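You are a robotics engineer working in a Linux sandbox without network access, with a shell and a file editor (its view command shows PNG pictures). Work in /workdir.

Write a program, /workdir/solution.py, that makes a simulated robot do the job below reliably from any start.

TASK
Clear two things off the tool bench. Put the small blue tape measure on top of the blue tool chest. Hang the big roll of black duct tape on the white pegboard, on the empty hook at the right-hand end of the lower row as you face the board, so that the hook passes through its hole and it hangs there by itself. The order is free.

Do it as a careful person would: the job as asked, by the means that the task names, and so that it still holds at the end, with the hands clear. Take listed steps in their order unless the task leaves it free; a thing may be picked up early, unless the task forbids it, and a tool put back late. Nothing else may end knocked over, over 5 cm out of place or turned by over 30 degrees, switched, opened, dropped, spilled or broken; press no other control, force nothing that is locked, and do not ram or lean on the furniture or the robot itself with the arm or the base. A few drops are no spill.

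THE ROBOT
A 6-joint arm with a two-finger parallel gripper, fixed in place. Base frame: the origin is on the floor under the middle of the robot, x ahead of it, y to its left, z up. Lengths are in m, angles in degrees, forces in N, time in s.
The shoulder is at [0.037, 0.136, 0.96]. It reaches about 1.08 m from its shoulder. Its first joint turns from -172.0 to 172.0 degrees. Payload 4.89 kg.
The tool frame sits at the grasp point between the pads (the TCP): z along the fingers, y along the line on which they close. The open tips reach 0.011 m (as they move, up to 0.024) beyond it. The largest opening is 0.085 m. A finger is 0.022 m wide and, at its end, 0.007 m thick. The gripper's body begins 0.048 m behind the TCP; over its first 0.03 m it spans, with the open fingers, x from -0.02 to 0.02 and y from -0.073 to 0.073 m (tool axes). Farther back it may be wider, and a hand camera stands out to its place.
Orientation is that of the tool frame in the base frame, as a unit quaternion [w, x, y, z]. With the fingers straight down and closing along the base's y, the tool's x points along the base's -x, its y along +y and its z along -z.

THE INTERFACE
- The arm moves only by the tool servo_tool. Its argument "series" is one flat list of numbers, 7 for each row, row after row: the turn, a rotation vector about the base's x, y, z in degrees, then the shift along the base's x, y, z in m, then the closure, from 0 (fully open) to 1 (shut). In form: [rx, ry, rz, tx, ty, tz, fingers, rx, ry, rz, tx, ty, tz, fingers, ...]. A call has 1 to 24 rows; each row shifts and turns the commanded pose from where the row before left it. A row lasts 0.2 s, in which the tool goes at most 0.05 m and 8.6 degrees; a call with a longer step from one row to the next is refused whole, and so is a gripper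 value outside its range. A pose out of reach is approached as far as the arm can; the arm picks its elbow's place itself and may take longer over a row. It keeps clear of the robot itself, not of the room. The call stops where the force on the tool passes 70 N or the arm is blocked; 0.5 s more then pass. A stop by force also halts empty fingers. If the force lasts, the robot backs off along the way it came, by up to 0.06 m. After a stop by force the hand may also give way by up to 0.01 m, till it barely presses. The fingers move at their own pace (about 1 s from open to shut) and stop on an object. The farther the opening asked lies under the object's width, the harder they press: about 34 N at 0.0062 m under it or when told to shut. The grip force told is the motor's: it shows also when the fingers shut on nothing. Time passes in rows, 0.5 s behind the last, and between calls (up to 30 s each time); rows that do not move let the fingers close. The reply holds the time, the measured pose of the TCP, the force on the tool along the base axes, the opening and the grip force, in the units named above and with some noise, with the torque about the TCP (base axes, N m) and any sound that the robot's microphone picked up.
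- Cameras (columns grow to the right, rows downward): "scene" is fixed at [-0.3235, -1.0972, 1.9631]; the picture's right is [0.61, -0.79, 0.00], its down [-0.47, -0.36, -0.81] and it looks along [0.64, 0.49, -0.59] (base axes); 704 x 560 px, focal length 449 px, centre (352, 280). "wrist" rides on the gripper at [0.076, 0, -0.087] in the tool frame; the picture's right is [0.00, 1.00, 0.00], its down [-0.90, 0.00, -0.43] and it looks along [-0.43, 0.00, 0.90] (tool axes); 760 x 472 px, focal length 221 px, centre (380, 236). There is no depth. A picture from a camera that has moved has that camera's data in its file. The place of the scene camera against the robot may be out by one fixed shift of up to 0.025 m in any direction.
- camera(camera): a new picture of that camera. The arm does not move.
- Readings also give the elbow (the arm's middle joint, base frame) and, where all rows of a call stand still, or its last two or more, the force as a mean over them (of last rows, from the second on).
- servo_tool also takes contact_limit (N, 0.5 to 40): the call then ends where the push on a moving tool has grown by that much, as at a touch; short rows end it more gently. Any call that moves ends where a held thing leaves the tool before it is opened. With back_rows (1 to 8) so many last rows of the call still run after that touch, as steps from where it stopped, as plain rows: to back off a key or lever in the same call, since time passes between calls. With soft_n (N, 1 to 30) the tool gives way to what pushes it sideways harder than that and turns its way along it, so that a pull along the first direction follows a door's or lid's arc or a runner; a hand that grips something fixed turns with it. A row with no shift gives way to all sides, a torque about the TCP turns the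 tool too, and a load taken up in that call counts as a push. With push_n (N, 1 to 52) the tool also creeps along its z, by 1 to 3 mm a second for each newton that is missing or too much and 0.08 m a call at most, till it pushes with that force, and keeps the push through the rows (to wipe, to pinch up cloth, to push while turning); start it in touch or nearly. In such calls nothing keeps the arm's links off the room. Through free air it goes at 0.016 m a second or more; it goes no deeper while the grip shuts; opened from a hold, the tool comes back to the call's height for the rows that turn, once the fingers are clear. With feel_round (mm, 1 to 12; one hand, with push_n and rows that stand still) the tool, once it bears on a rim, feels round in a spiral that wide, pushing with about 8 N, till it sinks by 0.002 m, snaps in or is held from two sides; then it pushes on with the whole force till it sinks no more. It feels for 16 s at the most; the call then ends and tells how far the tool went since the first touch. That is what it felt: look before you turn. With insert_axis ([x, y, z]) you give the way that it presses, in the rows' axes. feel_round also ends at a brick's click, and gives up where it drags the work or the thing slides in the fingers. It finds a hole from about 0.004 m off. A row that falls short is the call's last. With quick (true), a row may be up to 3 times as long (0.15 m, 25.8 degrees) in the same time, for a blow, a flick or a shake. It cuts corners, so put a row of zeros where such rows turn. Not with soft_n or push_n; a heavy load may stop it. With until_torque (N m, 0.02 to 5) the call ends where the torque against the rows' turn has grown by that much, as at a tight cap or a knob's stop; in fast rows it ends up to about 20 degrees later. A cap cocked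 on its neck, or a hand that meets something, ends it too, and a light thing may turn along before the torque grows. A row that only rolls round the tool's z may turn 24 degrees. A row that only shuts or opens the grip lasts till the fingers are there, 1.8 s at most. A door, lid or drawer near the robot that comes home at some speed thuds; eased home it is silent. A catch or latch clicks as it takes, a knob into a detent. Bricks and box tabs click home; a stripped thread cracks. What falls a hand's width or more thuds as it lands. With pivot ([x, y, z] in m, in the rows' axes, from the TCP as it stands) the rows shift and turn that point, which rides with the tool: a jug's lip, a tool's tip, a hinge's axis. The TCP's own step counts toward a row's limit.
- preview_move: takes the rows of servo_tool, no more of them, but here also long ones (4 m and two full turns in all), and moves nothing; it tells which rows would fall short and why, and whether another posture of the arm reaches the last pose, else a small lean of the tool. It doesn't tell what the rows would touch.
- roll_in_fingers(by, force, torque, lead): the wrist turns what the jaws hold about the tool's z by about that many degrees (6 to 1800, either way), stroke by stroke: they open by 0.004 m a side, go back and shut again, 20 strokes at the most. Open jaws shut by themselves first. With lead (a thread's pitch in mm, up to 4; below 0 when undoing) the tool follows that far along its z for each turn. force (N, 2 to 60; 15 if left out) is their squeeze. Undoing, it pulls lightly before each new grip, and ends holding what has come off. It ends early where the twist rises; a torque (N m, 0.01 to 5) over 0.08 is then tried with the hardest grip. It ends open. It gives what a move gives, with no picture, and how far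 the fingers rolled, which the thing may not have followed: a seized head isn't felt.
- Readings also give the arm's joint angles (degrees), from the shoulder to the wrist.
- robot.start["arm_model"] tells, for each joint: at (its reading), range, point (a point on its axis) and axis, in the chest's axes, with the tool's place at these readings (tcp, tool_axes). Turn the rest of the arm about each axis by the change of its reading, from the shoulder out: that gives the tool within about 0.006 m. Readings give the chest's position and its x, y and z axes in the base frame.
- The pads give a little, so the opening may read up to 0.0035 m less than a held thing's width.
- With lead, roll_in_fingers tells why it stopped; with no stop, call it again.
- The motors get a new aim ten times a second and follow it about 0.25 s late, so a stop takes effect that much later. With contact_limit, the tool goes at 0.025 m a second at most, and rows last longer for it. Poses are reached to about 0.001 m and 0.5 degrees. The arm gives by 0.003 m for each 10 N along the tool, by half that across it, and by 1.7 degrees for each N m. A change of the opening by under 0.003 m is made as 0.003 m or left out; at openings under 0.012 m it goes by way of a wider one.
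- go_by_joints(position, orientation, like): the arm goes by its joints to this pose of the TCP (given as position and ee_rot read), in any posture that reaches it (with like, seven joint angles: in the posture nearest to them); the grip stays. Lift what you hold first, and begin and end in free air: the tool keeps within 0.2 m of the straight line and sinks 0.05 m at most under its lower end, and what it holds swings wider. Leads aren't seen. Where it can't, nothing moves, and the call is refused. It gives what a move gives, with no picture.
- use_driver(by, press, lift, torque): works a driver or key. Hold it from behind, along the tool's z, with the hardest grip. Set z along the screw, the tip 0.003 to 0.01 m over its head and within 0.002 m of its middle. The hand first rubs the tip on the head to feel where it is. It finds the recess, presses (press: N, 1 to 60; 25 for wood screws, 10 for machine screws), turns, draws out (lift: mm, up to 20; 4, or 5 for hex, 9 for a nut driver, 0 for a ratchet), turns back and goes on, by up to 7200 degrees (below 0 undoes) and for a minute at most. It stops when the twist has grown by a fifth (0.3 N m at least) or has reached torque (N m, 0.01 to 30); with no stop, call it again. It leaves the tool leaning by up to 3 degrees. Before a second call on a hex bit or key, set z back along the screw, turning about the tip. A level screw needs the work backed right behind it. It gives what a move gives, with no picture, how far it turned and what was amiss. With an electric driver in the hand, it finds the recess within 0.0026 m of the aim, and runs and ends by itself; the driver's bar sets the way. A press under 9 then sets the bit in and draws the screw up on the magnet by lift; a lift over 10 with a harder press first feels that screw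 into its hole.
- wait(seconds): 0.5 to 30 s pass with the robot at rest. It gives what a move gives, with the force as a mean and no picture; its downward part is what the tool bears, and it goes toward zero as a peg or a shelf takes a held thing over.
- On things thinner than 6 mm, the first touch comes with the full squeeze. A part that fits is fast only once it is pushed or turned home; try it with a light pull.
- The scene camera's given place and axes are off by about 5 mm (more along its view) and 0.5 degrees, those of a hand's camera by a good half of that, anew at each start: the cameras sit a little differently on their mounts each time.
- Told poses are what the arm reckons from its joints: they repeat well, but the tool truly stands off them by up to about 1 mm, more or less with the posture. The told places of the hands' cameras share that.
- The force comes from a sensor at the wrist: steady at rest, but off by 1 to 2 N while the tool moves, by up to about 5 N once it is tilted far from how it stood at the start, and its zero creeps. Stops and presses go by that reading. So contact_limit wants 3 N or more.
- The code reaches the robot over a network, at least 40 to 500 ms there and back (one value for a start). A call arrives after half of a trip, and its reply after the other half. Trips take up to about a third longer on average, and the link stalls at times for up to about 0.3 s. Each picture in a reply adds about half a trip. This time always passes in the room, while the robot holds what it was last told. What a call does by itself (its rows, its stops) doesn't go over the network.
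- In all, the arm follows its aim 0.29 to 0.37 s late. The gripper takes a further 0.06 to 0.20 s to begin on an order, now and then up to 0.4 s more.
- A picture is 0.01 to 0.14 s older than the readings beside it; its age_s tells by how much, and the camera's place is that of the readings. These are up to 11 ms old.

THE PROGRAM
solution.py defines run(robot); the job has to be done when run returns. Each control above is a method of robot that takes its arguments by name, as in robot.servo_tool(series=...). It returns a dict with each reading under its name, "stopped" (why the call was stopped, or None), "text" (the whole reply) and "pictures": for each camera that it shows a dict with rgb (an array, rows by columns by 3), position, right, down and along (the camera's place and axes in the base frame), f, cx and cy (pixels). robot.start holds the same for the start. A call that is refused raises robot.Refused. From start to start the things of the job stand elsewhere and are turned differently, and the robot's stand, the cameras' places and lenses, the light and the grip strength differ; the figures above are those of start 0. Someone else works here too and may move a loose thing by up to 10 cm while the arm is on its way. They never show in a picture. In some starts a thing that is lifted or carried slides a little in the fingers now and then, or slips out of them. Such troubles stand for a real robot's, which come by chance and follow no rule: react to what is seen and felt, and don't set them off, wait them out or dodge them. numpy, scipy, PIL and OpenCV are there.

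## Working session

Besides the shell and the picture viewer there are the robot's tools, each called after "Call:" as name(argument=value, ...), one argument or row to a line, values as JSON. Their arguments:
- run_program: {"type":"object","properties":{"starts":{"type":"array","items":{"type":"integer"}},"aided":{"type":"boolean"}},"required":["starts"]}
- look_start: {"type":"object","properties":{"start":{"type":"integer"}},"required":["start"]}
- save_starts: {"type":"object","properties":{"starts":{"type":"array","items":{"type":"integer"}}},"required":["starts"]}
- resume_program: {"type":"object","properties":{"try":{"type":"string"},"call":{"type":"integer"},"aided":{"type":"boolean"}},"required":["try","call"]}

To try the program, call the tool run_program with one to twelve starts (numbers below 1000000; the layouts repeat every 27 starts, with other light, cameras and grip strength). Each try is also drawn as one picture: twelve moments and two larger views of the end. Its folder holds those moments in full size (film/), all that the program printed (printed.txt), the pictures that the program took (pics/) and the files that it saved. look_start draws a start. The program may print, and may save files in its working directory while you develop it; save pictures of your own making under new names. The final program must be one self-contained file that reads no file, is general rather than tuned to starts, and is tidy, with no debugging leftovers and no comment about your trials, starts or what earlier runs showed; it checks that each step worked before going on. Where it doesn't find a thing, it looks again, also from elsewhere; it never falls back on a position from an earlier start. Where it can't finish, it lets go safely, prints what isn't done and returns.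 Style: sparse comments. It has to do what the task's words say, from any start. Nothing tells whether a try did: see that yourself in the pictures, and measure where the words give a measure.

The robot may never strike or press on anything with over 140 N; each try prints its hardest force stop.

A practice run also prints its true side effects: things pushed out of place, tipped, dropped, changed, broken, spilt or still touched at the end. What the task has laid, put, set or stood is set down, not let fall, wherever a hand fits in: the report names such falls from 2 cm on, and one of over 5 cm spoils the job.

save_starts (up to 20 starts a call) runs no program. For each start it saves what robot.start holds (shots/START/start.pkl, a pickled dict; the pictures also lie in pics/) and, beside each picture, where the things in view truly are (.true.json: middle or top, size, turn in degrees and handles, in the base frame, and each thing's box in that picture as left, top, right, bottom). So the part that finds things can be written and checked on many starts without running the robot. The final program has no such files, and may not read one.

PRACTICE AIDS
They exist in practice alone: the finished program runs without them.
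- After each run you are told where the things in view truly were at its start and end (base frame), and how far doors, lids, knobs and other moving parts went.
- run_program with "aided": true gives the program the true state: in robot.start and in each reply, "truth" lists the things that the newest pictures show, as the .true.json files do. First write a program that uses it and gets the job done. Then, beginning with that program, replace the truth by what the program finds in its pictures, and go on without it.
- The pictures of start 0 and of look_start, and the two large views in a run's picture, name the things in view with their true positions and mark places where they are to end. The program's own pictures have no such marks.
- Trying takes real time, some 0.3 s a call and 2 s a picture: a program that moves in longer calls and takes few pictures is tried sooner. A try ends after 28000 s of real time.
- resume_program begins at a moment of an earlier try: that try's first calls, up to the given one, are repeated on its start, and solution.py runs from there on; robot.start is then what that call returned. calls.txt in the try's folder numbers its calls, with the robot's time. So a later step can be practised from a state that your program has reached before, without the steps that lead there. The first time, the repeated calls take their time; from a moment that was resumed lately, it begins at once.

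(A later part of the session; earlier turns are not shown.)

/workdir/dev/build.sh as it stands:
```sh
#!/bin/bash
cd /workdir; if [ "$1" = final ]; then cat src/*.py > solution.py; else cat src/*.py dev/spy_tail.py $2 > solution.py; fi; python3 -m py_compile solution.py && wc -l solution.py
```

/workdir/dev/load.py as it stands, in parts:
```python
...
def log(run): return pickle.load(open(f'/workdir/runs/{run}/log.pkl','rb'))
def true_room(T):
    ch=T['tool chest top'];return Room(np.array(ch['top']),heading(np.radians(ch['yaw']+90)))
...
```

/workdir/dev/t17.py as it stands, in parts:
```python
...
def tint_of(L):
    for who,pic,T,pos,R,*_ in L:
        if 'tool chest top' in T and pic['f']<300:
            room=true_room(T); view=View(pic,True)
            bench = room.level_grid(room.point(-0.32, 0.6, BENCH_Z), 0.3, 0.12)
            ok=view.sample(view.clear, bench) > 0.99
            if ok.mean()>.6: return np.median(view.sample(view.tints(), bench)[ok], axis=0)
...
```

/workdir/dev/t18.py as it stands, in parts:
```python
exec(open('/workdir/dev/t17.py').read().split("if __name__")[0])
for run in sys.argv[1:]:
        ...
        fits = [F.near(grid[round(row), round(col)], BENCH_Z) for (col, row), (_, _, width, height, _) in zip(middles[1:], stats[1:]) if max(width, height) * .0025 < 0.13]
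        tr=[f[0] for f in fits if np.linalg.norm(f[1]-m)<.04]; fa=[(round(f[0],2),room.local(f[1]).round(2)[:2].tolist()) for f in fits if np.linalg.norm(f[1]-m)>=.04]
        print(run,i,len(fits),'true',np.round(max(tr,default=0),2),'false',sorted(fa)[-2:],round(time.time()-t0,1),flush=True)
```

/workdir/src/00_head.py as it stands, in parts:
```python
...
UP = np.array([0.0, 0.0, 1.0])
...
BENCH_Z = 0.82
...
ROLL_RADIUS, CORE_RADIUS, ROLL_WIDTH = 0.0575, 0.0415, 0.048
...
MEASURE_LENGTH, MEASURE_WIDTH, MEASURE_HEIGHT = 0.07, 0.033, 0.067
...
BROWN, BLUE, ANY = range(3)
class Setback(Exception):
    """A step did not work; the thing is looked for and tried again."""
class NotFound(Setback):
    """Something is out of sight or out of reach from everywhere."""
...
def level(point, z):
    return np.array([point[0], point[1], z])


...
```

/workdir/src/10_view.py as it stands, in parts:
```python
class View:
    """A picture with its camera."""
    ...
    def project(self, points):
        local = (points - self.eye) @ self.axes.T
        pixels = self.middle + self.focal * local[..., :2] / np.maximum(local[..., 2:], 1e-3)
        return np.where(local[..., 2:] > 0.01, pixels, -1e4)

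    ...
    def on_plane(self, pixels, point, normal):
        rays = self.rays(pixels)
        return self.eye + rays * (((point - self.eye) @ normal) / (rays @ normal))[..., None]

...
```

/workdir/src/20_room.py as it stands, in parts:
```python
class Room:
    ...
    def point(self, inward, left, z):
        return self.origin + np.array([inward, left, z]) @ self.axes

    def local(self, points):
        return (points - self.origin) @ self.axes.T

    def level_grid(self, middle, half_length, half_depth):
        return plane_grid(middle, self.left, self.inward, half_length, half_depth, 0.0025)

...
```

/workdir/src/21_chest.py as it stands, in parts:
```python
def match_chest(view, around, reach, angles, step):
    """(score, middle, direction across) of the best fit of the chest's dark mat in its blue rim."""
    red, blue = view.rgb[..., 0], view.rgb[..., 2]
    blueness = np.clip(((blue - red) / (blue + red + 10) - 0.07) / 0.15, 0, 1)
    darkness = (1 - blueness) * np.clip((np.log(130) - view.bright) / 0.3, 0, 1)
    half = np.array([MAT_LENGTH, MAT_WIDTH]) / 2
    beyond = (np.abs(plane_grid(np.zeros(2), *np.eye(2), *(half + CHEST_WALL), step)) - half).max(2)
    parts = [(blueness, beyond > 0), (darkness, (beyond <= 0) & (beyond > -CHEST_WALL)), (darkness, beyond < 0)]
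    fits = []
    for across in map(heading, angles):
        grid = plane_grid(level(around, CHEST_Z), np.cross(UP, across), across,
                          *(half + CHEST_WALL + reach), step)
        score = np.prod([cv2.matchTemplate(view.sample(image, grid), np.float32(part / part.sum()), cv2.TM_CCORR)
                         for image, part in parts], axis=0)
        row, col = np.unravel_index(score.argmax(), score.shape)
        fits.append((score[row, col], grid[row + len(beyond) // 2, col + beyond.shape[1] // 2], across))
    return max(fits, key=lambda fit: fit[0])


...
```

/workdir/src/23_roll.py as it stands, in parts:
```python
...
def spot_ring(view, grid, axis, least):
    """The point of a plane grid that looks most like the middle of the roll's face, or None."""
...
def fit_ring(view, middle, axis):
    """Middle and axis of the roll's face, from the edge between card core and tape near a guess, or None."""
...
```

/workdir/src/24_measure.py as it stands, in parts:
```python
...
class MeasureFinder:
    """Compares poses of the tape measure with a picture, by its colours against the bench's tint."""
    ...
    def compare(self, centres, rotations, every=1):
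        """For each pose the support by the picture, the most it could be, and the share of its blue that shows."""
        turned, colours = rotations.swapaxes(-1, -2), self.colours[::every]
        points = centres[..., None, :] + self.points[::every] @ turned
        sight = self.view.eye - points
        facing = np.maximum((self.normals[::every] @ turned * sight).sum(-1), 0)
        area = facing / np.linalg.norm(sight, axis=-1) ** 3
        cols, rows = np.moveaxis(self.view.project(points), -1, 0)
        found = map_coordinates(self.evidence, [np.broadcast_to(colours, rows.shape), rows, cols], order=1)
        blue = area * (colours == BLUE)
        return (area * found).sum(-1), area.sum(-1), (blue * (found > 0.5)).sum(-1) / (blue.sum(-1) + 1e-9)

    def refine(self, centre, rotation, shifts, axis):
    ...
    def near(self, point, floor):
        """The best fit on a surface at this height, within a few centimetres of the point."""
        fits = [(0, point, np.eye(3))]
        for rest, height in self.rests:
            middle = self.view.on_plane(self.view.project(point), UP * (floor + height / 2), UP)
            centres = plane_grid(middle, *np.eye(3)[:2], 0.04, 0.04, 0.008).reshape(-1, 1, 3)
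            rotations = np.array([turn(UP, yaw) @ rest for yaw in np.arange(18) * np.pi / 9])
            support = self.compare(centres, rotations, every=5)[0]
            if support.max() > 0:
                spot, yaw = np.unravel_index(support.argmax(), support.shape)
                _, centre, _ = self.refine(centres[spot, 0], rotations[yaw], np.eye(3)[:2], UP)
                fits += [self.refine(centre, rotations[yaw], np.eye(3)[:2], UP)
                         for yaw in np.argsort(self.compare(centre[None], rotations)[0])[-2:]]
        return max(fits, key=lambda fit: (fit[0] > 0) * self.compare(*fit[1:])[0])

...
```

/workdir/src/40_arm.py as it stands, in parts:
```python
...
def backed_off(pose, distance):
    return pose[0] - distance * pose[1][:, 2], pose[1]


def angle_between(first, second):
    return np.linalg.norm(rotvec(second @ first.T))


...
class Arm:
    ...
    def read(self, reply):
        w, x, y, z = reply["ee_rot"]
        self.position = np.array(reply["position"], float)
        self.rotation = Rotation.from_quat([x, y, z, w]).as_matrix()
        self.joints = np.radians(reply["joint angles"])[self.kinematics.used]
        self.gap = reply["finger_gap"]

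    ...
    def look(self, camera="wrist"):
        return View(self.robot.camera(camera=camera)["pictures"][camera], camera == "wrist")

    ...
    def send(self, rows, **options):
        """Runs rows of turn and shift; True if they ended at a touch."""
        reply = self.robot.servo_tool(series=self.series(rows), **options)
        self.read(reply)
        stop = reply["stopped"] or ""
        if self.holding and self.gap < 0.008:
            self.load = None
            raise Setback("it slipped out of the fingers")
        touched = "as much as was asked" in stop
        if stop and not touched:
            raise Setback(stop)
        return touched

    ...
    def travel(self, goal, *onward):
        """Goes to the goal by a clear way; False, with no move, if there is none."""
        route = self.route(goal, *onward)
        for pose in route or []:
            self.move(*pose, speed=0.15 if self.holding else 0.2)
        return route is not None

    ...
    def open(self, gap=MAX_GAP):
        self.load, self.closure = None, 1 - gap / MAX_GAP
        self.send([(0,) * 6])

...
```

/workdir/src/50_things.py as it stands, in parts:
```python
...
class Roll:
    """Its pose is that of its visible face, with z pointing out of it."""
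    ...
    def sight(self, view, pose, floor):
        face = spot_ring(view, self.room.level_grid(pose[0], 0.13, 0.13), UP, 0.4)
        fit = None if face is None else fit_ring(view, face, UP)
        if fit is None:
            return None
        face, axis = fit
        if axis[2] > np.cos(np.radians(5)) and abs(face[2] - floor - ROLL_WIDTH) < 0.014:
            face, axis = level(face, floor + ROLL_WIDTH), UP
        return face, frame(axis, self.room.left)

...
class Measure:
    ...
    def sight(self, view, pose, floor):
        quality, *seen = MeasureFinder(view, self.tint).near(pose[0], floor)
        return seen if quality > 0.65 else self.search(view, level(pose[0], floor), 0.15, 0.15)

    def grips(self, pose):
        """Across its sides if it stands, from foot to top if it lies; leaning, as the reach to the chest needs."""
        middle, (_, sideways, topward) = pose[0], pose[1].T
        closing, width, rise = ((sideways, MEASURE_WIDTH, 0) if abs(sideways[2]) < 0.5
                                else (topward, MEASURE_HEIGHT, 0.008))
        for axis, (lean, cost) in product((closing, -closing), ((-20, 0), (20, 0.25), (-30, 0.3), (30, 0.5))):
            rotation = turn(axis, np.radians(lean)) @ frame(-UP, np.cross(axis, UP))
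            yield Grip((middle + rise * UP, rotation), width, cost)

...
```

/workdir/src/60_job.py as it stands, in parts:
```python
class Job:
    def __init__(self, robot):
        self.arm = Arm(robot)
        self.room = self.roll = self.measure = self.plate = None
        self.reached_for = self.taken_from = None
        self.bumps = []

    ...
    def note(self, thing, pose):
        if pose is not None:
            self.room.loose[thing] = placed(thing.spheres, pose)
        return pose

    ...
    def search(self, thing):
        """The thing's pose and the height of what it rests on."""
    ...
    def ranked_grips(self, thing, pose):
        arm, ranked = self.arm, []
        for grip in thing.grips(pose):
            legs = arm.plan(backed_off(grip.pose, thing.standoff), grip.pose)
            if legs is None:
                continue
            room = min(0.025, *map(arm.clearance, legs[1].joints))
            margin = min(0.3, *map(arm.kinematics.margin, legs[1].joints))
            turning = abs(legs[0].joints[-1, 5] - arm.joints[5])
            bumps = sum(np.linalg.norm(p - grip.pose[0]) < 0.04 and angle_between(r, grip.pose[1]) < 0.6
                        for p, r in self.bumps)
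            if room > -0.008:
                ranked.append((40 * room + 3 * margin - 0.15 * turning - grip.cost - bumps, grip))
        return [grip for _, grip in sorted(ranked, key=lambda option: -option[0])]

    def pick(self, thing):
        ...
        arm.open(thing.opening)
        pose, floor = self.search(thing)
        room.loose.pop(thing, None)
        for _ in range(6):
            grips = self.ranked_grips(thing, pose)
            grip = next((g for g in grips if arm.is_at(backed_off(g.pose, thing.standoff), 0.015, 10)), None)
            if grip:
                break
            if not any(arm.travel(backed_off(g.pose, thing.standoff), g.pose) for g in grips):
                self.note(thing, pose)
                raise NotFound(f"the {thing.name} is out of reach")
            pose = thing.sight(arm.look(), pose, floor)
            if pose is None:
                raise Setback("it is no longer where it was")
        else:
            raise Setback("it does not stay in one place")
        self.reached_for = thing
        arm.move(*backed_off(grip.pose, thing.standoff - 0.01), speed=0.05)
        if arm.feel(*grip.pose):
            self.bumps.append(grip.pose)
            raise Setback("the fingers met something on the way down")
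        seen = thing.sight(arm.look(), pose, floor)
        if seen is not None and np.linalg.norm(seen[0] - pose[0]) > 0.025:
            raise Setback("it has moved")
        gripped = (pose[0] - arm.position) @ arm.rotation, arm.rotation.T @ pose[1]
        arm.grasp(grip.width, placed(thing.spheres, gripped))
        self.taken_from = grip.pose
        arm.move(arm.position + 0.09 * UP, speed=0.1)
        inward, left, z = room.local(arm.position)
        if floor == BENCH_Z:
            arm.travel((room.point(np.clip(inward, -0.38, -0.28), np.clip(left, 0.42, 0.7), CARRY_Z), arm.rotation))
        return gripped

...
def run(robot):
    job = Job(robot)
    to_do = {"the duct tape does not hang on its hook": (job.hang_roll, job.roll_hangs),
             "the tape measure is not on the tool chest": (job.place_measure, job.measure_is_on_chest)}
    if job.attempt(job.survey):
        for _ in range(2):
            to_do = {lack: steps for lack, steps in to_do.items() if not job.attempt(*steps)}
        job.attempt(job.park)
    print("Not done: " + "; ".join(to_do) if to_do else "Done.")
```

```bash
cd /workdir; python3 - <<'E'
p='src/24_measure.py'; s=open(p).read()
s=s.replace('''        blue = area * (colours == BLUE)
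        return (area * found).sum(-1), area.sum(-1), (blue * (found > 0.5)).sum(-1) / (blue.sum(-1) + 1e-9)
''','''        blue, most = area * (colours == BLUE), area.sum(-1)
        sliver = 0.03 * most
        return (area * found).sum(-1), most, ((blue * (found > 0.5)).sum(-1) + sliver) / (blue.sum(-1) + sliver)
''')
s=s.replace("        fits = [(0, point, np.eye(3))]\n","        fits = []\n")
s=s.replace("        return max(fits, key=lambda fit: (fit[0] > 0) * self.compare(*fit[1:])[0])","        return max(fits, key=lambda fit: self.compare(*fit[1:])[0], default=[0])")
open(p,'w').write(s)
p='src/50_things.py'; s=open(p).read()
s=s.replace("return seen if quality > 0.65 else","return seen if quality > 0.55 else")
s=s.replace("else (topward, MEASURE_HEIGHT, 0.008))","else (topward, MEASURE_HEIGHT, 0.004))")
s=s.replace('''        face = spot_ring(view, self.room.level_grid(pose[0], 0.13, 0.13), UP, 0.4)
        fit = None if face is None else fit_ring(view, face, UP)
        if fit is None:
''','''        flat = level(pose[0], floor + ROLL_WIDTH)
        faces = (spot_ring(view, self.room.level_grid(flat + rise * UP, 0.13, 0.13), UP, 0.4) for rise in (0, 0.012))
        fit = next(filter(None, (fit_ring(view, face, UP) for face in faces if face is not None)), None)
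        if fit is None:
''')
s=s.replace('''        if axis[2] > np.cos(np.radians(5)) and abs(face[2] - floor - ROLL_WIDTH) < 0.014:
            face, axis = level(face, floor + ROLL_WIDTH), UP
''','''        if face[2] < flat[2] - 0.014:
            face, axis = view.on_plane(view.project(face), flat, UP), UP
        elif face[2] < flat[2] + 0.014 and axis[2] > np.cos(np.radians(5)):
            face, axis = level(face, flat[2]), UP
''')
open(p,'w').write(s)
p='src/40_arm.py'; s=open(p).read()
s=s.replace('''        if self.holding and self.gap < 0.008:''','''        if self.holding and (self.gap < 0.008 or "left the tool" in stop):''')
open(p,'w').write(s)
p='src/60_job.py'; s=open(p).read()
old=s[s.index("            if not any(arm.travel(backed_off(g.pose, thing.standoff), g.pose) for g in grips):"):s.index('''        else:
            raise Setback("it does not stay in one place")''')]
new='''            grip = next((g for g in grips if arm.travel(backed_off(g.pose, thing.standoff), g.pose)), None)
            if grip is None:
                self.note(thing, pose)
                raise NotFound(f"the {thing.name} is out of reach")
            pose = thing.sight(arm.look(), pose, floor)
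            if pose is None:
                self.failed_grips.append(grip.pose)
                raise Setback("it does not show from close by")
'''
s=s.replace(old,new)
s=s.replace("self.bumps","self.failed_grips").replace("bumps = sum(","failures = sum(").replace("grip.cost - bumps","grip.cost - failures")
s=s.replace('''            failures = sum(np.linalg.norm(p - grip.pose[0]) < 0.04 and angle_between(r, grip.pose[1]) < 0.6
                        for p, r in''','''            failures = sum(np.linalg.norm(p - grip.pose[0]) < 0.04 and angle_between(r, grip.pose[1]) < 0.6
                           for p, r in''')
open(p,'w').write(s)
exec(open('/workdir/dev/t17.py').read().split("if __name__")[0])
L=log('012_start42'); tint=tint_of(L)
for i in (22,23,25,27):
    F=MeasureFinder(View(L[i][1],True),tint); m=np.array(L[i][2]['tape measure']['centre'])
    q,c,r=F.near(m,BENCH_Z); s,most,b=F.compare(c,r); print(i,q,s/most,b,(c-m).round(3),r.round(2).tolist())
room=true_room(L[9][2]); r=Roll(room)
p=r.search(View(L[7][1],True),room.point(-0.2, 0.5, BENCH_Z), 0.8, 0.32); print(p[0])
p=r.sight(View(L[8][1],True),p,BENCH_Z); print(p[0])
print(r.sight(View(L[9][1],True),p,BENCH_Z)[0])
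E
sed -i 's/tr=\[f\[0\] for f in fits if/fits=[f for f in fits if len(f)>1]; tr=[f[0] for f in fits if/' dev/t18.py
(python3 dev/t18.py 011_start30 011_start33 010_start7 012_start42 > /tmp/o.txt &  python3 dev/t18.py 012_start40 011_start38 010_start17 012_start49 > /tmp/n.txt; wait); cat /tmp/o.txt /tmp/n.txt | sed 's/np.float64//g' | grep -v "false \[\]"
```

```text
22 0.9399352613515745 0.9399352613515745 0.857852276569782 [-0.008 -0.008 -0.001] [[0.1, 0.7, -0.71], [0.1, -0.72, -0.69], [-0.99, 0.0, -0.14]]
23 0.97645752850066 0.97645752850066 1.0 [-0.005 -0.004 -0.001] [[0.1, 0.71, -0.69], [0.1, -0.7, -0.71], [-0.99, 0.0, -0.14]]
25 0.9804928670627764 0.9804928670627764 1.0 [-0.005 -0.004 -0.001] [[0.1, 0.7, -0.7], [0.1, -0.71, -0.7], [-0.99, 0.0, -0.14]]
27 0.9859622449962535 0.9859622449962535 1.0 [-0.004 -0.004 -0.001] [[0.1, 0.71, -0.7], [0.1, -0.7, -0.7], [-0.99, 0.0, -0.14]]
[ 0.3151 -0.2443  0.868 ]
[ 0.2988 -0.3062  0.868 ]
[ 0.3036 -0.3135  0.868 ]
011_start33 2 2 true 0.72 false [((0.01), [-0.14, 0.15])] 15.0
011_start33 16 3 true 0.67 false [((0.04), [-0.14, 0.14]), ((0.16), [-0.13, 0.11])] 9.3
012_start40 37 2 true 0.85 false [((0.04), [-0.14, 0.16])] 3.8
012_start40 51 1 true 0 false [((0.07), [-0.07, 0.11])] 4.7
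012_start40 52 1 true 0 false [((0.16), [0.08, 0.6])] 0.7
011_start38 23 1 true 0 false [((-0.07), [0.03, 1.24])] 3.8
012_start49 2 2 true 0.78 false [((0.01), [-0.14, 0.15])] 6.2
```

```bash
cd /workdir; dev/build.sh
```

```text
970 solution.py
```

Call:
run_program(
  starts=[42,40,50,51,52,53,55,56],
  aided=true,
)

```text
start 42: the program ran to its end; ended at 136 s after 73 calls; force stops 0; side effects: none; picture: runs/014_start42/film.png
truly, at the start (base frame, m): tape measure middle [0.44, -0.092, 0.853], turned 33.0 degrees; tool chest top top [0.301, -0.81, 1.17], turned -135.0 degrees; duct tape middle [0.318, -0.247, 0.844], turned 45.0 degrees; bottom right pegboard hook top [0.603, -0.7, 1.603], turned -135.0 degrees
truly, at the end (base frame, m): tape measure middle [0.403, -0.614, 1.203], turned 42.0 degrees; tool chest top top [0.301, -0.81, 1.17], turned -135.0 degrees; duct tape middle [0.61, -0.708, 1.567], turned 59.0 degrees; bottom right pegboard hook top [0.603, -0.7, 1.603], turned -135.0 degrees
truly, parts that move: battery charger amps knob turns from 0 (shut) to 270 (open) degrees: 0 at the start, 0 to 0 on the way, 0 at the end; battery charger volts knob turns from 0 (shut) to 270 (open) degrees: 0 at the start, 0 to 0 on the way, 0 at the end; top tool chest drawer slides from 0 (shut) to 215 (open) mm: 0 at the start, 0 to 0 on the way, 0 at the end; second tool chest drawer slides from 0 (shut) to 215 (open) mm: 0 at the start, 0 to 0 on the way, 0 at the end; third tool chest drawer slides from 0 (shut) to 215 (open) mm: 0 at the start, 0 to 0 on the way, 0 at the end; bottom tool chest drawer slides from 0 (shut) to 215 (open) mm: 0 at the start, 0 to 0 on the way, 0 at the end
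Done.

start 40: the program ran to its end; ended at 164 s after 94 calls; force stops 0; side effects: none; picture: runs/014_start40/film.png
truly, at the start (base frame, m): tape measure middle [0.498, 0.041, 0.853], turned -156.0 degrees; tool chest top top [0.301, -0.81, 1.17], turned -135.0 degrees; duct tape middle [0.318, -0.247, 0.844], turned 45.0 degrees; bottom right pegboard hook top [0.603, -0.7, 1.603], turned -135.0 degrees
truly, at the end (base frame, m): tape measure middle [0.398, -0.663, 1.203], turned -133.0 degrees; tool chest top top [0.301, -0.81, 1.17], turned -135.0 degrees; duct tape middle [0.61, -0.708, 1.567], turned 60.0 degrees; bottom right pegboard hook top [0.603, -0.7, 1.603], turned -135.0 degrees
truly, parts that move: battery charger amps knob turns from 0 (shut) to 270 (open) degrees: 0 at the start, 0 to 0 on the way, 0 at the end; battery charger volts knob turns from 0 (shut) to 270 (open) degrees: 0 at the start, 0 to 0 on the way, 0 at the end; battery charger power button slides from 0 (shut) to 2 (open) mm: -0 at the start, -0 to -0 on the way, -0 at the end; top tool chest drawer slides from 0 (shut) to 215 (open) mm: 0 at the start, 0 to 0 on the way, 0 at the end; second tool chest drawer slides from 0 (shut) to 215 (open) mm: 0 at the start, 0 to 0 on the way, 0 at the end; third tool chest drawer slides from 0 (shut) to 215 (open) mm: 0 at the start, 0 to 0 on the way, 0 at the end; bottom tool chest drawer slides from 0 (shut) to 215 (open) mm: 0 at the start, 0 to 0 on the way, 0 at the end
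hang_roll: it slipped out of the fingers
Done.

start 50: the program ran to its end; ended at 143 s after 73 calls; force stops 0; side effects: none; picture: runs/014_start50/film.png
truly, at the start (base frame, m): tape measure middle [0.457, -0.348, 0.853], turned -68.0 degrees; tool chest top top [0.301, -0.81, 1.17], turned -135.0 degrees; duct tape middle [0.318, -0.247, 0.844], turned 45.0 degrees; bottom right pegboard hook top [0.603, -0.7, 1.603], turned -135.0 degrees
truly, at the end (base frame, m): tape measure middle [0.389, -0.685, 1.203], turned -89.0 degrees; tool chest top top [0.301, -0.81, 1.17], turned -135.0 degrees; duct tape middle [0.611, -0.708, 1.567], turned 103.0 degrees; bottom right pegboard hook top [0.603, -0.7, 1.603], turned -135.0 degrees
truly, parts that move: battery charger amps knob turns from 0 (shut) to 270 (open) degrees: 0 at the start, 0 to 0 on the way, 0 at the end; battery charger volts knob turns from 0 (shut) to 270 (open) degrees: 0 at the start, 0 to 0 on the way, 0 at the end; battery charger power button slides from 0 (shut) to 2 (open) mm: -0 at the start, -0 to -0 on the way, -0 at the end; top tool chest drawer slides from 0 (shut) to 215 (open) mm: 0 at the start, 0 to 0 on the way, 0 at the end; second tool chest drawer slides from 0 (shut) to 215 (open) mm: 0 at the start, 0 to 0 on the way, 0 at the end; third tool chest drawer slides from 0 (shut) to 215 (open) mm: 0 at the start, 0 to 0 on the way, 0 at the end; bottom tool chest drawer slides from 0 (shut) to 215 (open) mm: 0 at the start, 0 to 0 on the way, 0 at the end
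Done.

start 51: the program ran to its end; ended at 173 s after 79 calls; force stops 0; side effects: none; picture: runs/014_start51/film.png
truly, at the start (base frame, m): tape measure middle [0.58, -0.103, 0.853], turned -127.0 degrees; tool chest top top [0.336, -0.845, 1.17], turned -135.0 degrees; duct tape middle [0.354, -0.283, 0.844], turned 45.0 degrees; bottom right pegboard hook top [0.638, -0.735, 1.603], turned -135.0 degrees
truly, at the end (base frame, m): tape measure middle [0.424, -0.713, 1.203], turned -105.0 degrees; tool chest top top [0.336, -0.845, 1.17], turned -135.0 degrees; duct tape middle [0.646, -0.744, 1.567], turned 63.0 degrees; bottom right pegboard hook top [0.638, -0.735, 1.603], turned -135.0 degrees
truly, parts that move: battery charger amps knob turns from 0 (shut) to 270 (open) degrees: 0 at the start, 0 to 0 on the way, 0 at the end; battery charger volts knob turns from 0 (shut) to 270 (open) degrees: 0 at the start, 0 to 0 on the way, 0 at the end; battery charger power button slides from 0 (shut) to 2 (open) mm: -0 at the start, -0 to -0 on the way, -0 at the end; third right seal cabinet drawer slides from 0 (shut) to 125 (open) mm: 0 at the start, 0 to 0 on the way, 0 at the end; second right seal cabinet drawer slides from 0 (shut) to 125 (open) mm: 0 at the start, 0 to 0 on the way, 0 at the end; bottom right seal cabinet drawer slides from 0 (shut) to 125 (open) mm: 0 at the start, 0 to 0 on the way, 0 at the end; top tool chest drawer slides from 0 (shut) to 215 (open) mm: 0 at the start, 0 to 0 on the way, 0 at the end; second tool chest drawer slides from 0 (shut) to 215 (open) mm: 0 at the start, 0 to 0 on the way, 0 at the end
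Done.

start 52: the program ran to its end; ended at 152 s after 80 calls; force stops 0; side effects: none; picture: runs/014_start52/film.png
truly, at the start (base frame, m): tape measure middle [0.472, -0.013, 0.853], turned 156.0 degrees; tool chest top top [0.265, -0.845, 1.17], turned -135.0 degrees; duct tape middle [0.283, -0.283, 0.844], turned 45.0 degrees; bottom right pegboard hook top [0.568, -0.735, 1.603], turned -135.0 degrees
truly, at the end (base frame, m): tape measure middle [0.362, -0.656, 1.203], turned -8.0 degrees; tool chest top top [0.265, -0.845, 1.17], turned -135.0 degrees; duct tape middle [0.575, -0.742, 1.568], turned 173.0 degrees; bottom right pegboard hook top [0.568, -0.735, 1.603], turned -135.0 degrees
truly, parts that move: battery charger amps knob turns from 0 (shut) to 270 (open) degrees: 0 at the start, 0 to 0 on the way, 0 at the end; battery charger volts knob turns from 0 (shut) to 270 (open) degrees: 0 at the start, 0 to 0 on the way, 0 at the end; battery charger power button slides from 0 (shut) to 2 (open) mm: -0 at the start, -0 to -0 on the way, -0 at the end; tool bench top drawer slides from 0 (shut) to 360 (open) mm: 0 at the start, 0 to 0 on the way, 0 at the end; top tool chest drawer slides from 0 (shut) to 215 (open) mm: 0 at the start, 0 to 0 on the way, 0 at the end; second tool chest drawer slides from 0 (shut) to 215 (open) mm: 0 at the start, 0 to 0 on the way, 0 at the end; third tool chest drawer slides from 0 (shut) to 215 (open) mm: 0 at the start, 0 to 0 on the way, 0 at the end; bottom tool chest drawer slides from 0 (shut) to 215 (open) mm: 0 at the start, 0 to 0 on the way, 0 at the end
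Done.

start 53: the program ran to its end; ended at 178 s after 89 calls; force stops 0; side effects: none; picture: runs/014_start53/film.png
truly, at the start (base frame, m): tape measure middle [0.405, -0.08, 0.853], turned -143.0 degrees; tool chest top top [0.301, -0.81, 1.17], turned -135.0 degrees; duct tape middle [0.318, -0.247, 0.844], turned 45.0 degrees; bottom right pegboard hook top [0.603, -0.7, 1.603], turned -135.0 degrees
truly, at the end (base frame, m): tape measure middle [0.399, -0.628, 1.203], turned -137.0 degrees; tool chest top top [0.301, -0.81, 1.17], turned -135.0 degrees; duct tape middle [0.61, -0.706, 1.568], turned 143.0 degrees; bottom right pegboard hook top [0.603, -0.7, 1.603], turned -135.0 degrees
truly, parts that move: battery charger amps knob turns from 0 (shut) to 270 (open) degrees: 0 at the start, 0 to 0 on the way, 0 at the end; battery charger volts knob turns from 0 (shut) to 270 (open) degrees: 0 at the start, 0 to 0 on the way, 0 at the end; top tool chest drawer slides from 0 (shut) to 215 (open) mm: 0 at the start, 0 to 0 on the way, 0 at the end; second tool chest drawer slides from 0 (shut) to 215 (open) mm: 0 at the start, 0 to 0 on the way, 0 at the end; third tool chest drawer slides from 0 (shut) to 215 (open) mm: 0 at the start, 0 to 0 on the way, 0 at the end; bottom tool chest drawer slides from 0 (shut) to 215 (open) mm: 0 at the start, 0 to 0 on the way, 0 at the end
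place_measure: it slipped out of the fingers
Done.

start 55: the program ran to its end; ended at 151 s after 89 calls; force stops 0; side effects: none; picture: runs/014_start55/film.png
truly, at the start (base frame, m): tape measure middle [0.712, -0.113, 0.853], turned 60.0 degrees; tool chest top top [0.371, -0.739, 1.17], turned -135.0 degrees; duct tape middle [0.389, -0.177, 0.844], turned 45.0 degrees; bottom right pegboard hook top [0.674, -0.629, 1.603], turned -135.0 degrees
truly, at the end (base frame, m): tape measure middle [0.457, -0.607, 1.203], turned 5.0 degrees; tool chest top top [0.371, -0.739, 1.17], turned -135.0 degrees; duct tape middle [0.681, -0.638, 1.567], turned 60.0 degrees; bottom right pegboard hook top [0.674, -0.629, 1.603], turned -135.0 degrees
truly, parts that move: battery charger amps knob turns from 0 (shut) to 270 (open) degrees: 0 at the start, 0 to 0 on the way, 0 at the end; battery charger volts knob turns from 0 (shut) to 270 (open) degrees: 0 at the start, 0 to 0 on the way, 0 at the end; third right seal cabinet drawer slides from 0 (shut) to 125 (open) mm: 0 at the start, 0 to 0 on the way, 0 at the end; second right seal cabinet drawer slides from 0 (shut) to 125 (open) mm: 0 at the start, 0 to 0 on the way, 0 at the end; bottom right seal cabinet drawer slides from 0 (shut) to 125 (open) mm: 0 at the start, 0 to 0 on the way, 0 at the end; top right seal cabinet drawer slides from 0 (shut) to 125 (open) mm: 0 at the start, 0 to 0 on the way, 0 at the end; third third seal cabinet drawer slides from 0 (shut) to 125 (open) mm: 0 at the start, 0 to 0 on the way, 0 at the end; second third seal cabinet drawer slides from 0 (shut) to 125 (open) mm: 0 at the start, 0 to 0 on the way, 0 at the end
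hang_roll: it slipped out of the fingers
Done.

start 56: the program ran to its end; ended at 181 s after 73 calls; force stops 0; side effects: none; picture: runs/014_start56/film.png
truly, at the start (base frame, m): tape measure middle [0.33, -0.115, 0.853], turned 36.0 degrees; tool chest top top [0.265, -0.845, 1.17], turned -135.0 degrees; duct tape middle [0.283, -0.283, 0.844], turned 45.0 degrees; bottom right pegboard hook top [0.568, -0.735, 1.603], turned -135.0 degrees
truly, at the end (base frame, m): tape measure middle [0.361, -0.657, 1.203], turned 37.0 degrees; tool chest top top [0.265, -0.845, 1.17], turned -135.0 degrees; duct tape middle [0.575, -0.744, 1.567], turned 64.0 degrees; bottom right pegboard hook top [0.568, -0.735, 1.603], turned -135.0 degrees
truly, parts that move: battery charger amps knob turns from 0 (shut) to 270 (open) degrees: 0 at the start, 0 to 0 on the way, 0 at the end; battery charger volts knob turns from 0 (shut) to 270 (open) degrees: 0 at the start, 0 to 0 on the way, 0 at the end; top tool chest drawer slides from 0 (shut) to 215 (open) mm: 0 at the start, 0 to 0 on the way, 0 at the end; second tool chest drawer slides from 0 (shut) to 215 (open) mm: 0 at the start, 0 to 0 on the way, 0 at the end; third tool chest drawer slides from 0 (shut) to 215 (open) mm: 0 at the start, 0 to 0 on the way, 0 at the end; bottom tool chest drawer slides from 0 (shut) to 215 (open) mm: 0 at the start, 0 to 0 on the way, 0 at the end
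Done.
```

View /workdir/runs/014_start51/film.png

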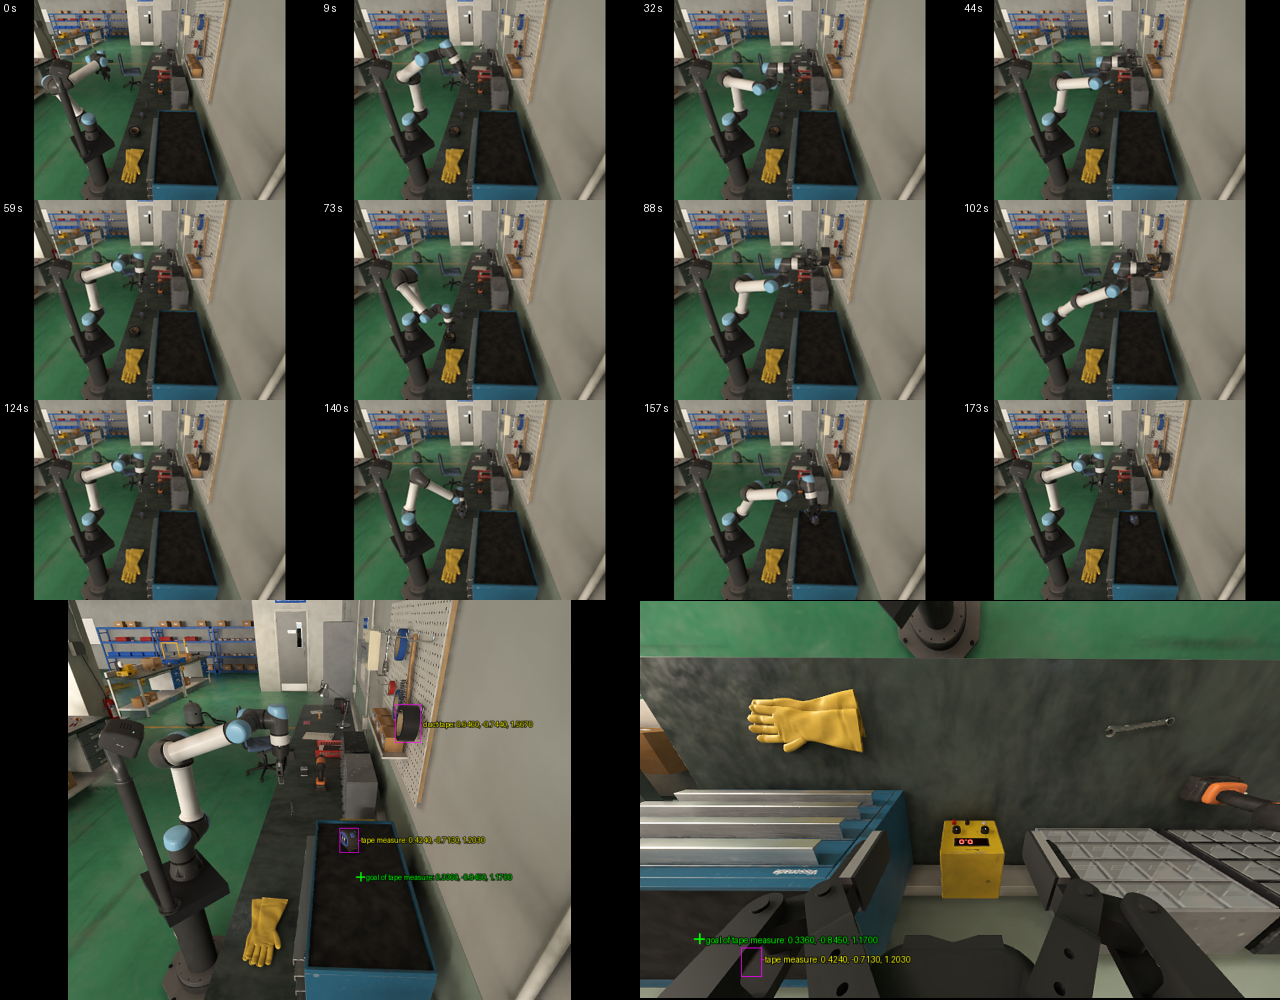

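```bash
cd /workdir; grep -h -B2 "left the tool" runs/01[0-4]_*/trace.txt | grep "left the tool" | awk '{print $2,$3,$4,$5, $(NF)}' | sed 's/hang_roll/R/; s/place_measure/M/' | sort | head -60; echo; cut -c1-200 runs/014_start51/trace.txt | sed -n '/pick\/grasp/,/roll_hangs\/look/p' | head -30
```

```text
M/pick/move/send [0.5942, -0.0629, 0.9137] is
M/pick/move/send [0.6134, -0.2496, 0.9433] is
M/pick/move/send [0.6923, -0.0214, 0.9441] is
M/pick/move/send [0.6989, 0.0232, 0.9314] is
M/pick/move/send [0.6992, 0.0207, 0.9327] is
M/pick/move/send [0.7424, -0.0051, 0.9352] is
M/pick/move/send [0.7428, -0.0047, 0.9132] is
M/pick/travel/move/send [0.4243, -0.0984, 1.0951] thud
M/pick/travel/move/send [0.4384, -0.0911, 0.9453] is
M/pick/travel/move/send [0.4795, -0.0785, 1.1648] thud
M/pick/travel/move/send [0.4879, -0.2433, 1.0536] is
M/pick/travel/move/send [0.499, -0.2752, 1.0667] thud
M/pick/travel/move/send [0.4996, -0.1301, 1.0951] thud
M/pick/travel/move/send [0.5012, -0.2144, 1.0168] thud
M/pick/travel/move/send [0.5217, -0.0257, 1.2216] thud
M/pick/travel/move/send [0.5263, -0.0326, 1.1927] thud
M/pick/travel/move/send [0.5447, -0.1307, 1.1923] thud
M/pick/travel/move/send [0.5602, -0.1655, 1.2118] thud
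M/pick/travel/move/send [0.5864, -0.0729, 1.1973] thud
M/pick/travel/move/send [0.6044, -0.0482, 1.1704] thud
M/travel/move/send [0.3937, -0.6674, 1.2403] is
R/pick/move/send [0.3452, -0.3112, 0.943] is
R/pick/travel/move/send [0.3177, -0.2467, 1.2074] thud
R/pick/travel/move/send [0.3514, -0.2144, 1.1505] thud
R/pick/travel/move/send [0.353, -0.2153, 1.1719] thud
R/pick/travel/move/send [0.3558, -0.2205, 1.1718] thud
R/pick/travel/move/send [0.3667, -0.1975, 1.2566] thud
R/pick/travel/move/send [0.3877, -0.1805, 1.039] thud
R/pick/travel/move/send [0.3888, -0.1849, 1.2139] thud
R/pick/travel/move/send [0.3954, -0.1676, 1.0112] thud
R/pick/travel/move/send [0.4209, -0.1469, 1.2797] thud

75.7 hang_roll/pick/grasp/send [0.304, -0.285, 0.8657] F [0.2, 0.8, 0.3] gap 0.0209 [-70, -4, 0, 138, 135, 90, -25]  
78.2 hang_roll/pick/move/send [0.3042, -0.2847, 0.9556] F [0.0, -0.1, -2.7] gap 0.0209 [-70, -14, 0, 130, 116, 90, -26]  
82.2 hang_roll/pick/travel/move/send [0.3602, -0.2838, 1.2793] F [-0.2, 0.6, -3.1] gap 0.0209 [-62, -10, 0, 78, 68, 90, -18]  
88.0 hang_roll/travel/move/send [0.5438, -0.64, 1.5513] F [2.9, 3.0, 3.2] gap 0.0209 [-70, 23, 0, 52, 165, 65, -90]  
  shot 12 hang_roll/roll_in_hand/look [([0.56, -0.655, 1.599], 48.0, 90), ([0.58, -0.103, 0.853], -127.0, 1)]
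90.8 hang_roll/move/send [0.5684, -0.6635, 1.5451] F [3.0, 2.8, 3.2] gap 0.0209 [-68, 29, 0, 44, 164, 67, -90]  
95.3 hang_roll/feel/move/send [0.6193, -0.7157, 1.5434] F [2.9, 2.7, 3.4] gap 0.0209 [-66, 48, 0, 11, 150, 70, -90]  
98.0 hang_roll/feel/move/send [0.6302, -0.7253, 1.5223] F [3.1, 2.9, 3.5] gap 0.0209 [-65, 50, 0, 11, 152, 70, -90]  
99.8 hang_roll/lower/feel/move/send [0.6295, -0.7249, 1.5218] F [2.4, 2.6, 5.8] gap 0.0209 [-65, 50, 0, 12, 152, 70, -90] stopped in row 5: the force on the tool changed by as much as was aske 
  shot 13 hang_roll/roll_in_hand/look [([0.645, -0.74, 1.569], 43.0, 90), ([0.58, -0.103, 0.853], -127.0, 1)]
101.9 hang_roll/release/open/send [0.6301, -0.7256, 1.522] F [3.4, 3.0, 5.7] gap 0.0403 [-65, 50, 0, 11, 152, 70, -90]  
105.2 hang_roll/release/move/send [0.5585, -0.654, 1.5223] F [3.3, 2.6, 5.3] gap 0.0403 [-69, 26, 0, 53, 169, 67, -90]  
106.6 hang_roll/roll_hangs/travel/move/send [0.5428, -0.6385, 1.5491] F [2.9, 2.7, 5.4] gap 0.0403 [-70, 23, 0, 52, 165, 65, -90]  
  shot 14 hang_roll/roll_hangs/look [([0.646, -0.744, 1.567], 63.0, 87), ([0.58, -0.103, 0.853], -127.0, 1)]
139.6 place_measure/pick/grasp/send [0.5803, -0.1059, 0.8534] F [-0.7, -0.1, -1.1] gap 0.0335 [-17, 22, 0, 110, 126, 109, -72]  
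142.2 place_measure/pick/move/send [0.5804, -0.1065, 0.9427] F [-0.7, -0.3, -4.5] gap 0.0331 [-17, 15, 0, 104, 113, 109, -72]  
146.4 place_measure/pick/travel/move/send [0.5803, -0.1061, 1.2799] F [-0.5, -0.2, -4.3] gap 0.0331 [-17, 12, 0, 57, 63, 109, -72]  
  shot 18 attempt/place_measure/look [([0.646, -0.744, 1.567], 63.0, 87), ([0.581, -0.104, 1.28], -126.0, 0)]
153.6 place_measure/travel/move/send [0.4224, -0.7147, 1.2491] F [-0.1, -0.3, -3.4] gap 0.0328 [-69, 41, 0, 24, 82, 102, -146]  
156.7 place_measure/lower/feel/move/send [0.423, -0.7155, 1.2091] F [-0.2, -0.4, -3.4] gap 0.0328 [-69, 37, 0, 37, 91, 102, -146]  
159.1 place_measure/lower/feel/move/send [0.4227, -0.715, 1.2037] F [-0.6, -0.4, -2.5] gap 0.0328 [-69, 37, 0, 38, 92, 102, -146] stopped in row 8: the force on the tool changed by as much as was aske
161.1 place_measure/release/open/send [0.4227, -0.715, 1.2033] F [-0.2, -0.4, -0.7] gap 0.0853 [-69, 37, 0, 38, 92, 102, -146]  
163.9 place_measure/release/move/send [0.4299, -0.688, 1.279] F [-0.4, -0.1, -1.1] gap 0.0853 [-68, 40, 0, 22, 78, 102, -145]  
169.1 place_measure/measure_is_on_chest/travel/move/send [0.4315, -0.4381, 1.4199] F [1.3, -0.1, 2.0] gap 0.0853 [-68, 2, 0, 56, 85, 80, -20]  
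  shot 19 place_measure/measure_is_on_chest/look [([0.646, -0.744, 1.567], 63.0, 87), ([0.424, -0.713, 1.203], -105.0, 1)]
172.6 park/travel/move/send [0.4591, -0.2983, 1.2798] F [0.3, 0.1, 0.0] gap 0.0853 [-52, 2, 0, 68, 69, 90, -7]  
```

```bash
cd /workdir; python3 - <<'E'
p='src/60_job.py'; s=open(p).read()
old=s[s.index("        inward, left, z = room.local(arm.position)"):s.index("        return gripped")]
s=s.replace(old,'''        if floor == BENCH_Z:
            arm.travel((room.home[0], arm.rotation))
''')
open(p,'w').write(s)
E
cat > dev/tail_noscene.py <<'E'

_find_chest = find_chest
def find_chest(view, around, reach):
    return None if reach > 1 else _find_chest(view, around, reach)
E
dev/build.sh dev dev/tail_noscene.py
```

```text
973 solution.py
```

Call:
run_program(
  starts=[58,61],
  aided=true,
)

```text
start 58: the program ran to its end; ended at 285 s after 140 calls; force stops 0; side effects: none; picture: runs/015_start58/film.png
truly, at the start (base frame, m): tape measure middle [0.417, 0.437, 0.853], turned 28.0 degrees; tool chest top top [0.785, -0.36, 1.17], turned -90.0 degrees; duct tape middle [0.4, 0.05, 0.844], turned 90.0 degrees; bottom right pegboard hook top [0.921, -0.068, 1.603], turned -90.0 degrees; battery charger amps knob middle [0.731, 0.108, 0.898], turned to 0.0 degrees (shut 0.0, open 270.0); battery charger volts knob middle [0.731, 0.193, 0.898], turned to 0.0 degrees (shut 0.0, open 270.0); battery charger middle [0.821, 0.15, 0.905], turned -90.0 degrees
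truly, at the end (base frame, m): tape measure middle [0.725, -0.164, 1.186], turned 73.0 degrees; tool chest top top [0.785, -0.36, 1.17], turned -90.0 degrees; duct tape middle [0.932, -0.068, 1.567], turned 101.0 degrees; bottom right pegboard hook top [0.921, -0.068, 1.603], turned -90.0 degrees
truly, parts that move: battery charger amps knob turns from 0 (shut) to 270 (open) degrees: 0 at the start, 0 to 0 on the way, 0 at the end; battery charger volts knob turns from 0 (shut) to 270 (open) degrees: 0 at the start, 0 to 0 on the way, 0 at the end; third right seal cabinet drawer slides from 0 (shut) to 125 (open) mm: 0 at the start, 0 to 0 on the way, 0 at the end; second right seal cabinet drawer slides from 0 (shut) to 125 (open) mm: 0 at the start, 0 to 0 on the way, 0 at the end; third third seal cabinet drawer slides from 0 (shut) to 125 (open) mm: 0 at the start, 0 to 0 on the way, 0 at the end; bottom right seal cabinet drawer slides from 0 (shut) to 125 (open) mm: 0 at the start, 0 to 0 on the way, 0 at the end; second third seal cabinet drawer slides from 0 (shut) to 125 (open) mm: 0 at the start, 0 to 0 on the way, 0 at the end; bottom third seal cabinet drawer slides from 0 (shut) to 125 (open) mm: 0 at the start, 0 to 0 on the way, 0 at the end
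hang_roll: it slipped out of the fingers
hang_roll: it slipped out of the fingers
place_measure: it slipped out of the fingers
place_measure: it slipped out of the fingers
Done.

start 61: the program ran to its end; ended at 294 s after 160 calls; force stops 0; side effects: none; picture: runs/015_start61/film.png
truly, at the start (base frame, m): tape measure middle [0.57, 0.218, 0.853], turned -157.0 degrees; tool chest top top [0.785, -0.41, 1.17], turned -90.0 degrees; duct tape middle [0.4, 0.0, 0.844], turned 90.0 degrees; bottom right pegboard hook top [0.921, -0.118, 1.603], turned -90.0 degrees; battery charger amps knob middle [0.731, 0.058, 0.898], turned to 0.0 degrees (shut 0.0, open 270.0); battery charger volts knob middle [0.731, 0.143, 0.898], turned to 0.0 degrees (shut 0.0, open 270.0)
truly, at the end (base frame, m): tape measure middle [0.756, -0.251, 1.203], turned -173.0 degrees; tool chest top top [0.785, -0.41, 1.17], turned -90.0 degrees; duct tape middle [0.932, -0.119, 1.567], turned 136.0 degrees; bottom right pegboard hook top [0.921, -0.118, 1.603], turned -90.0 degrees
truly, parts that move: battery charger amps knob turns from 0 (shut) to 270 (open) degrees: 0 at the start, 0 to 0 on the way, 0 at the end; battery charger volts knob turns from 0 (shut) to 270 (open) degrees: 0 at the start, 0 to 0 on the way, 0 at the end; third right seal cabinet drawer slides from 0 (shut) to 125 (open) mm: 0 at the start, 0 to 0 on the way, 0 at the end; second right seal cabinet drawer slides from 0 (shut) to 125 (open) mm: 0 at the start, 0 to 0 on the way, 0 at the end; bottom right seal cabinet drawer slides from 0 (shut) to 125 (open) mm: 0 at the start, 0 to 0 on the way, 0 at the end; top right seal cabinet drawer slides from 0 (shut) to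 125 (open) mm: 0 at the start, 0 to 0 on the way, 0 at the end; third third seal cabinet drawer slides from 0 (shut) to 125 (open) mm: 0 at the start, 0 to 0 on the way, 0 at the end; second third seal cabinet drawer slides from 0 (shut) to 125 (open) mm: 0 at the start, 0 to 0 on the way, 0 at the end
place_measure: it has slid too far in the fingers
place_measure: it has slid too far in the fingers
place_measure: it has slid too far in the fingers
place_measure: it has slid too far in the fingers
Done.
```

Call:
save_starts(
  starts=[200,201,202,203,204,205,206,207,208,209,210,211,212,213,214,215,216,217,218,219],
)

```text
shots/200: start.pkl, pics/000_scene.true.json, pics/000_wrist.true.json
shots/201: start.pkl, pics/000_scene.true.json, pics/000_wrist.true.json
shots/202: start.pkl, pics/000_scene.true.json, pics/000_wrist.true.json
shots/203: start.pkl, pics/000_scene.true.json, pics/000_wrist.true.json
shots/204: start.pkl, pics/000_scene.true.json, pics/000_wrist.true.json
shots/205: start.pkl, pics/000_scene.true.json, pics/000_wrist.true.json
shots/206: start.pkl, pics/000_scene.true.json, pics/000_wrist.true.json
shots/207: start.pkl, pics/000_scene.true.json, pics/000_wrist.true.json
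shots/208: start.pkl, pics/000_scene.true.json, pics/000_wrist.true.json
shots/209: start.pkl, pics/000_scene.true.json, pics/000_wrist.true.json
shots/210: start.pkl, pics/000_scene.true.json, pics/000_wrist.true.json
shots/211: start.pkl, pics/000_scene.true.json, pics/000_wrist.true.json
shots/212: start.pkl, pics/000_scene.true.json, pics/000_wrist.true.json
shots/213: start.pkl, pics/000_scene.true.json, pics/000_wrist.true.json
shots/214: start.pkl, pics/000_scene.true.json, pics/000_wrist.true.json
shots/215: start.pkl, pics/000_scene.true.json, pics/000_wrist.true.json
shots/216: start.pkl, pics/000_scene.true.json, pics/000_wrist.true.json
shots/217: start.pkl, pics/000_scene.true.json, pics/000_wrist.true.json
shots/218: start.pkl, pics/000_scene.true.json, pics/000_wrist.true.json
shots/219: start.pkl, pics/000_scene.true.json, pics/000_wrist.true.json
```

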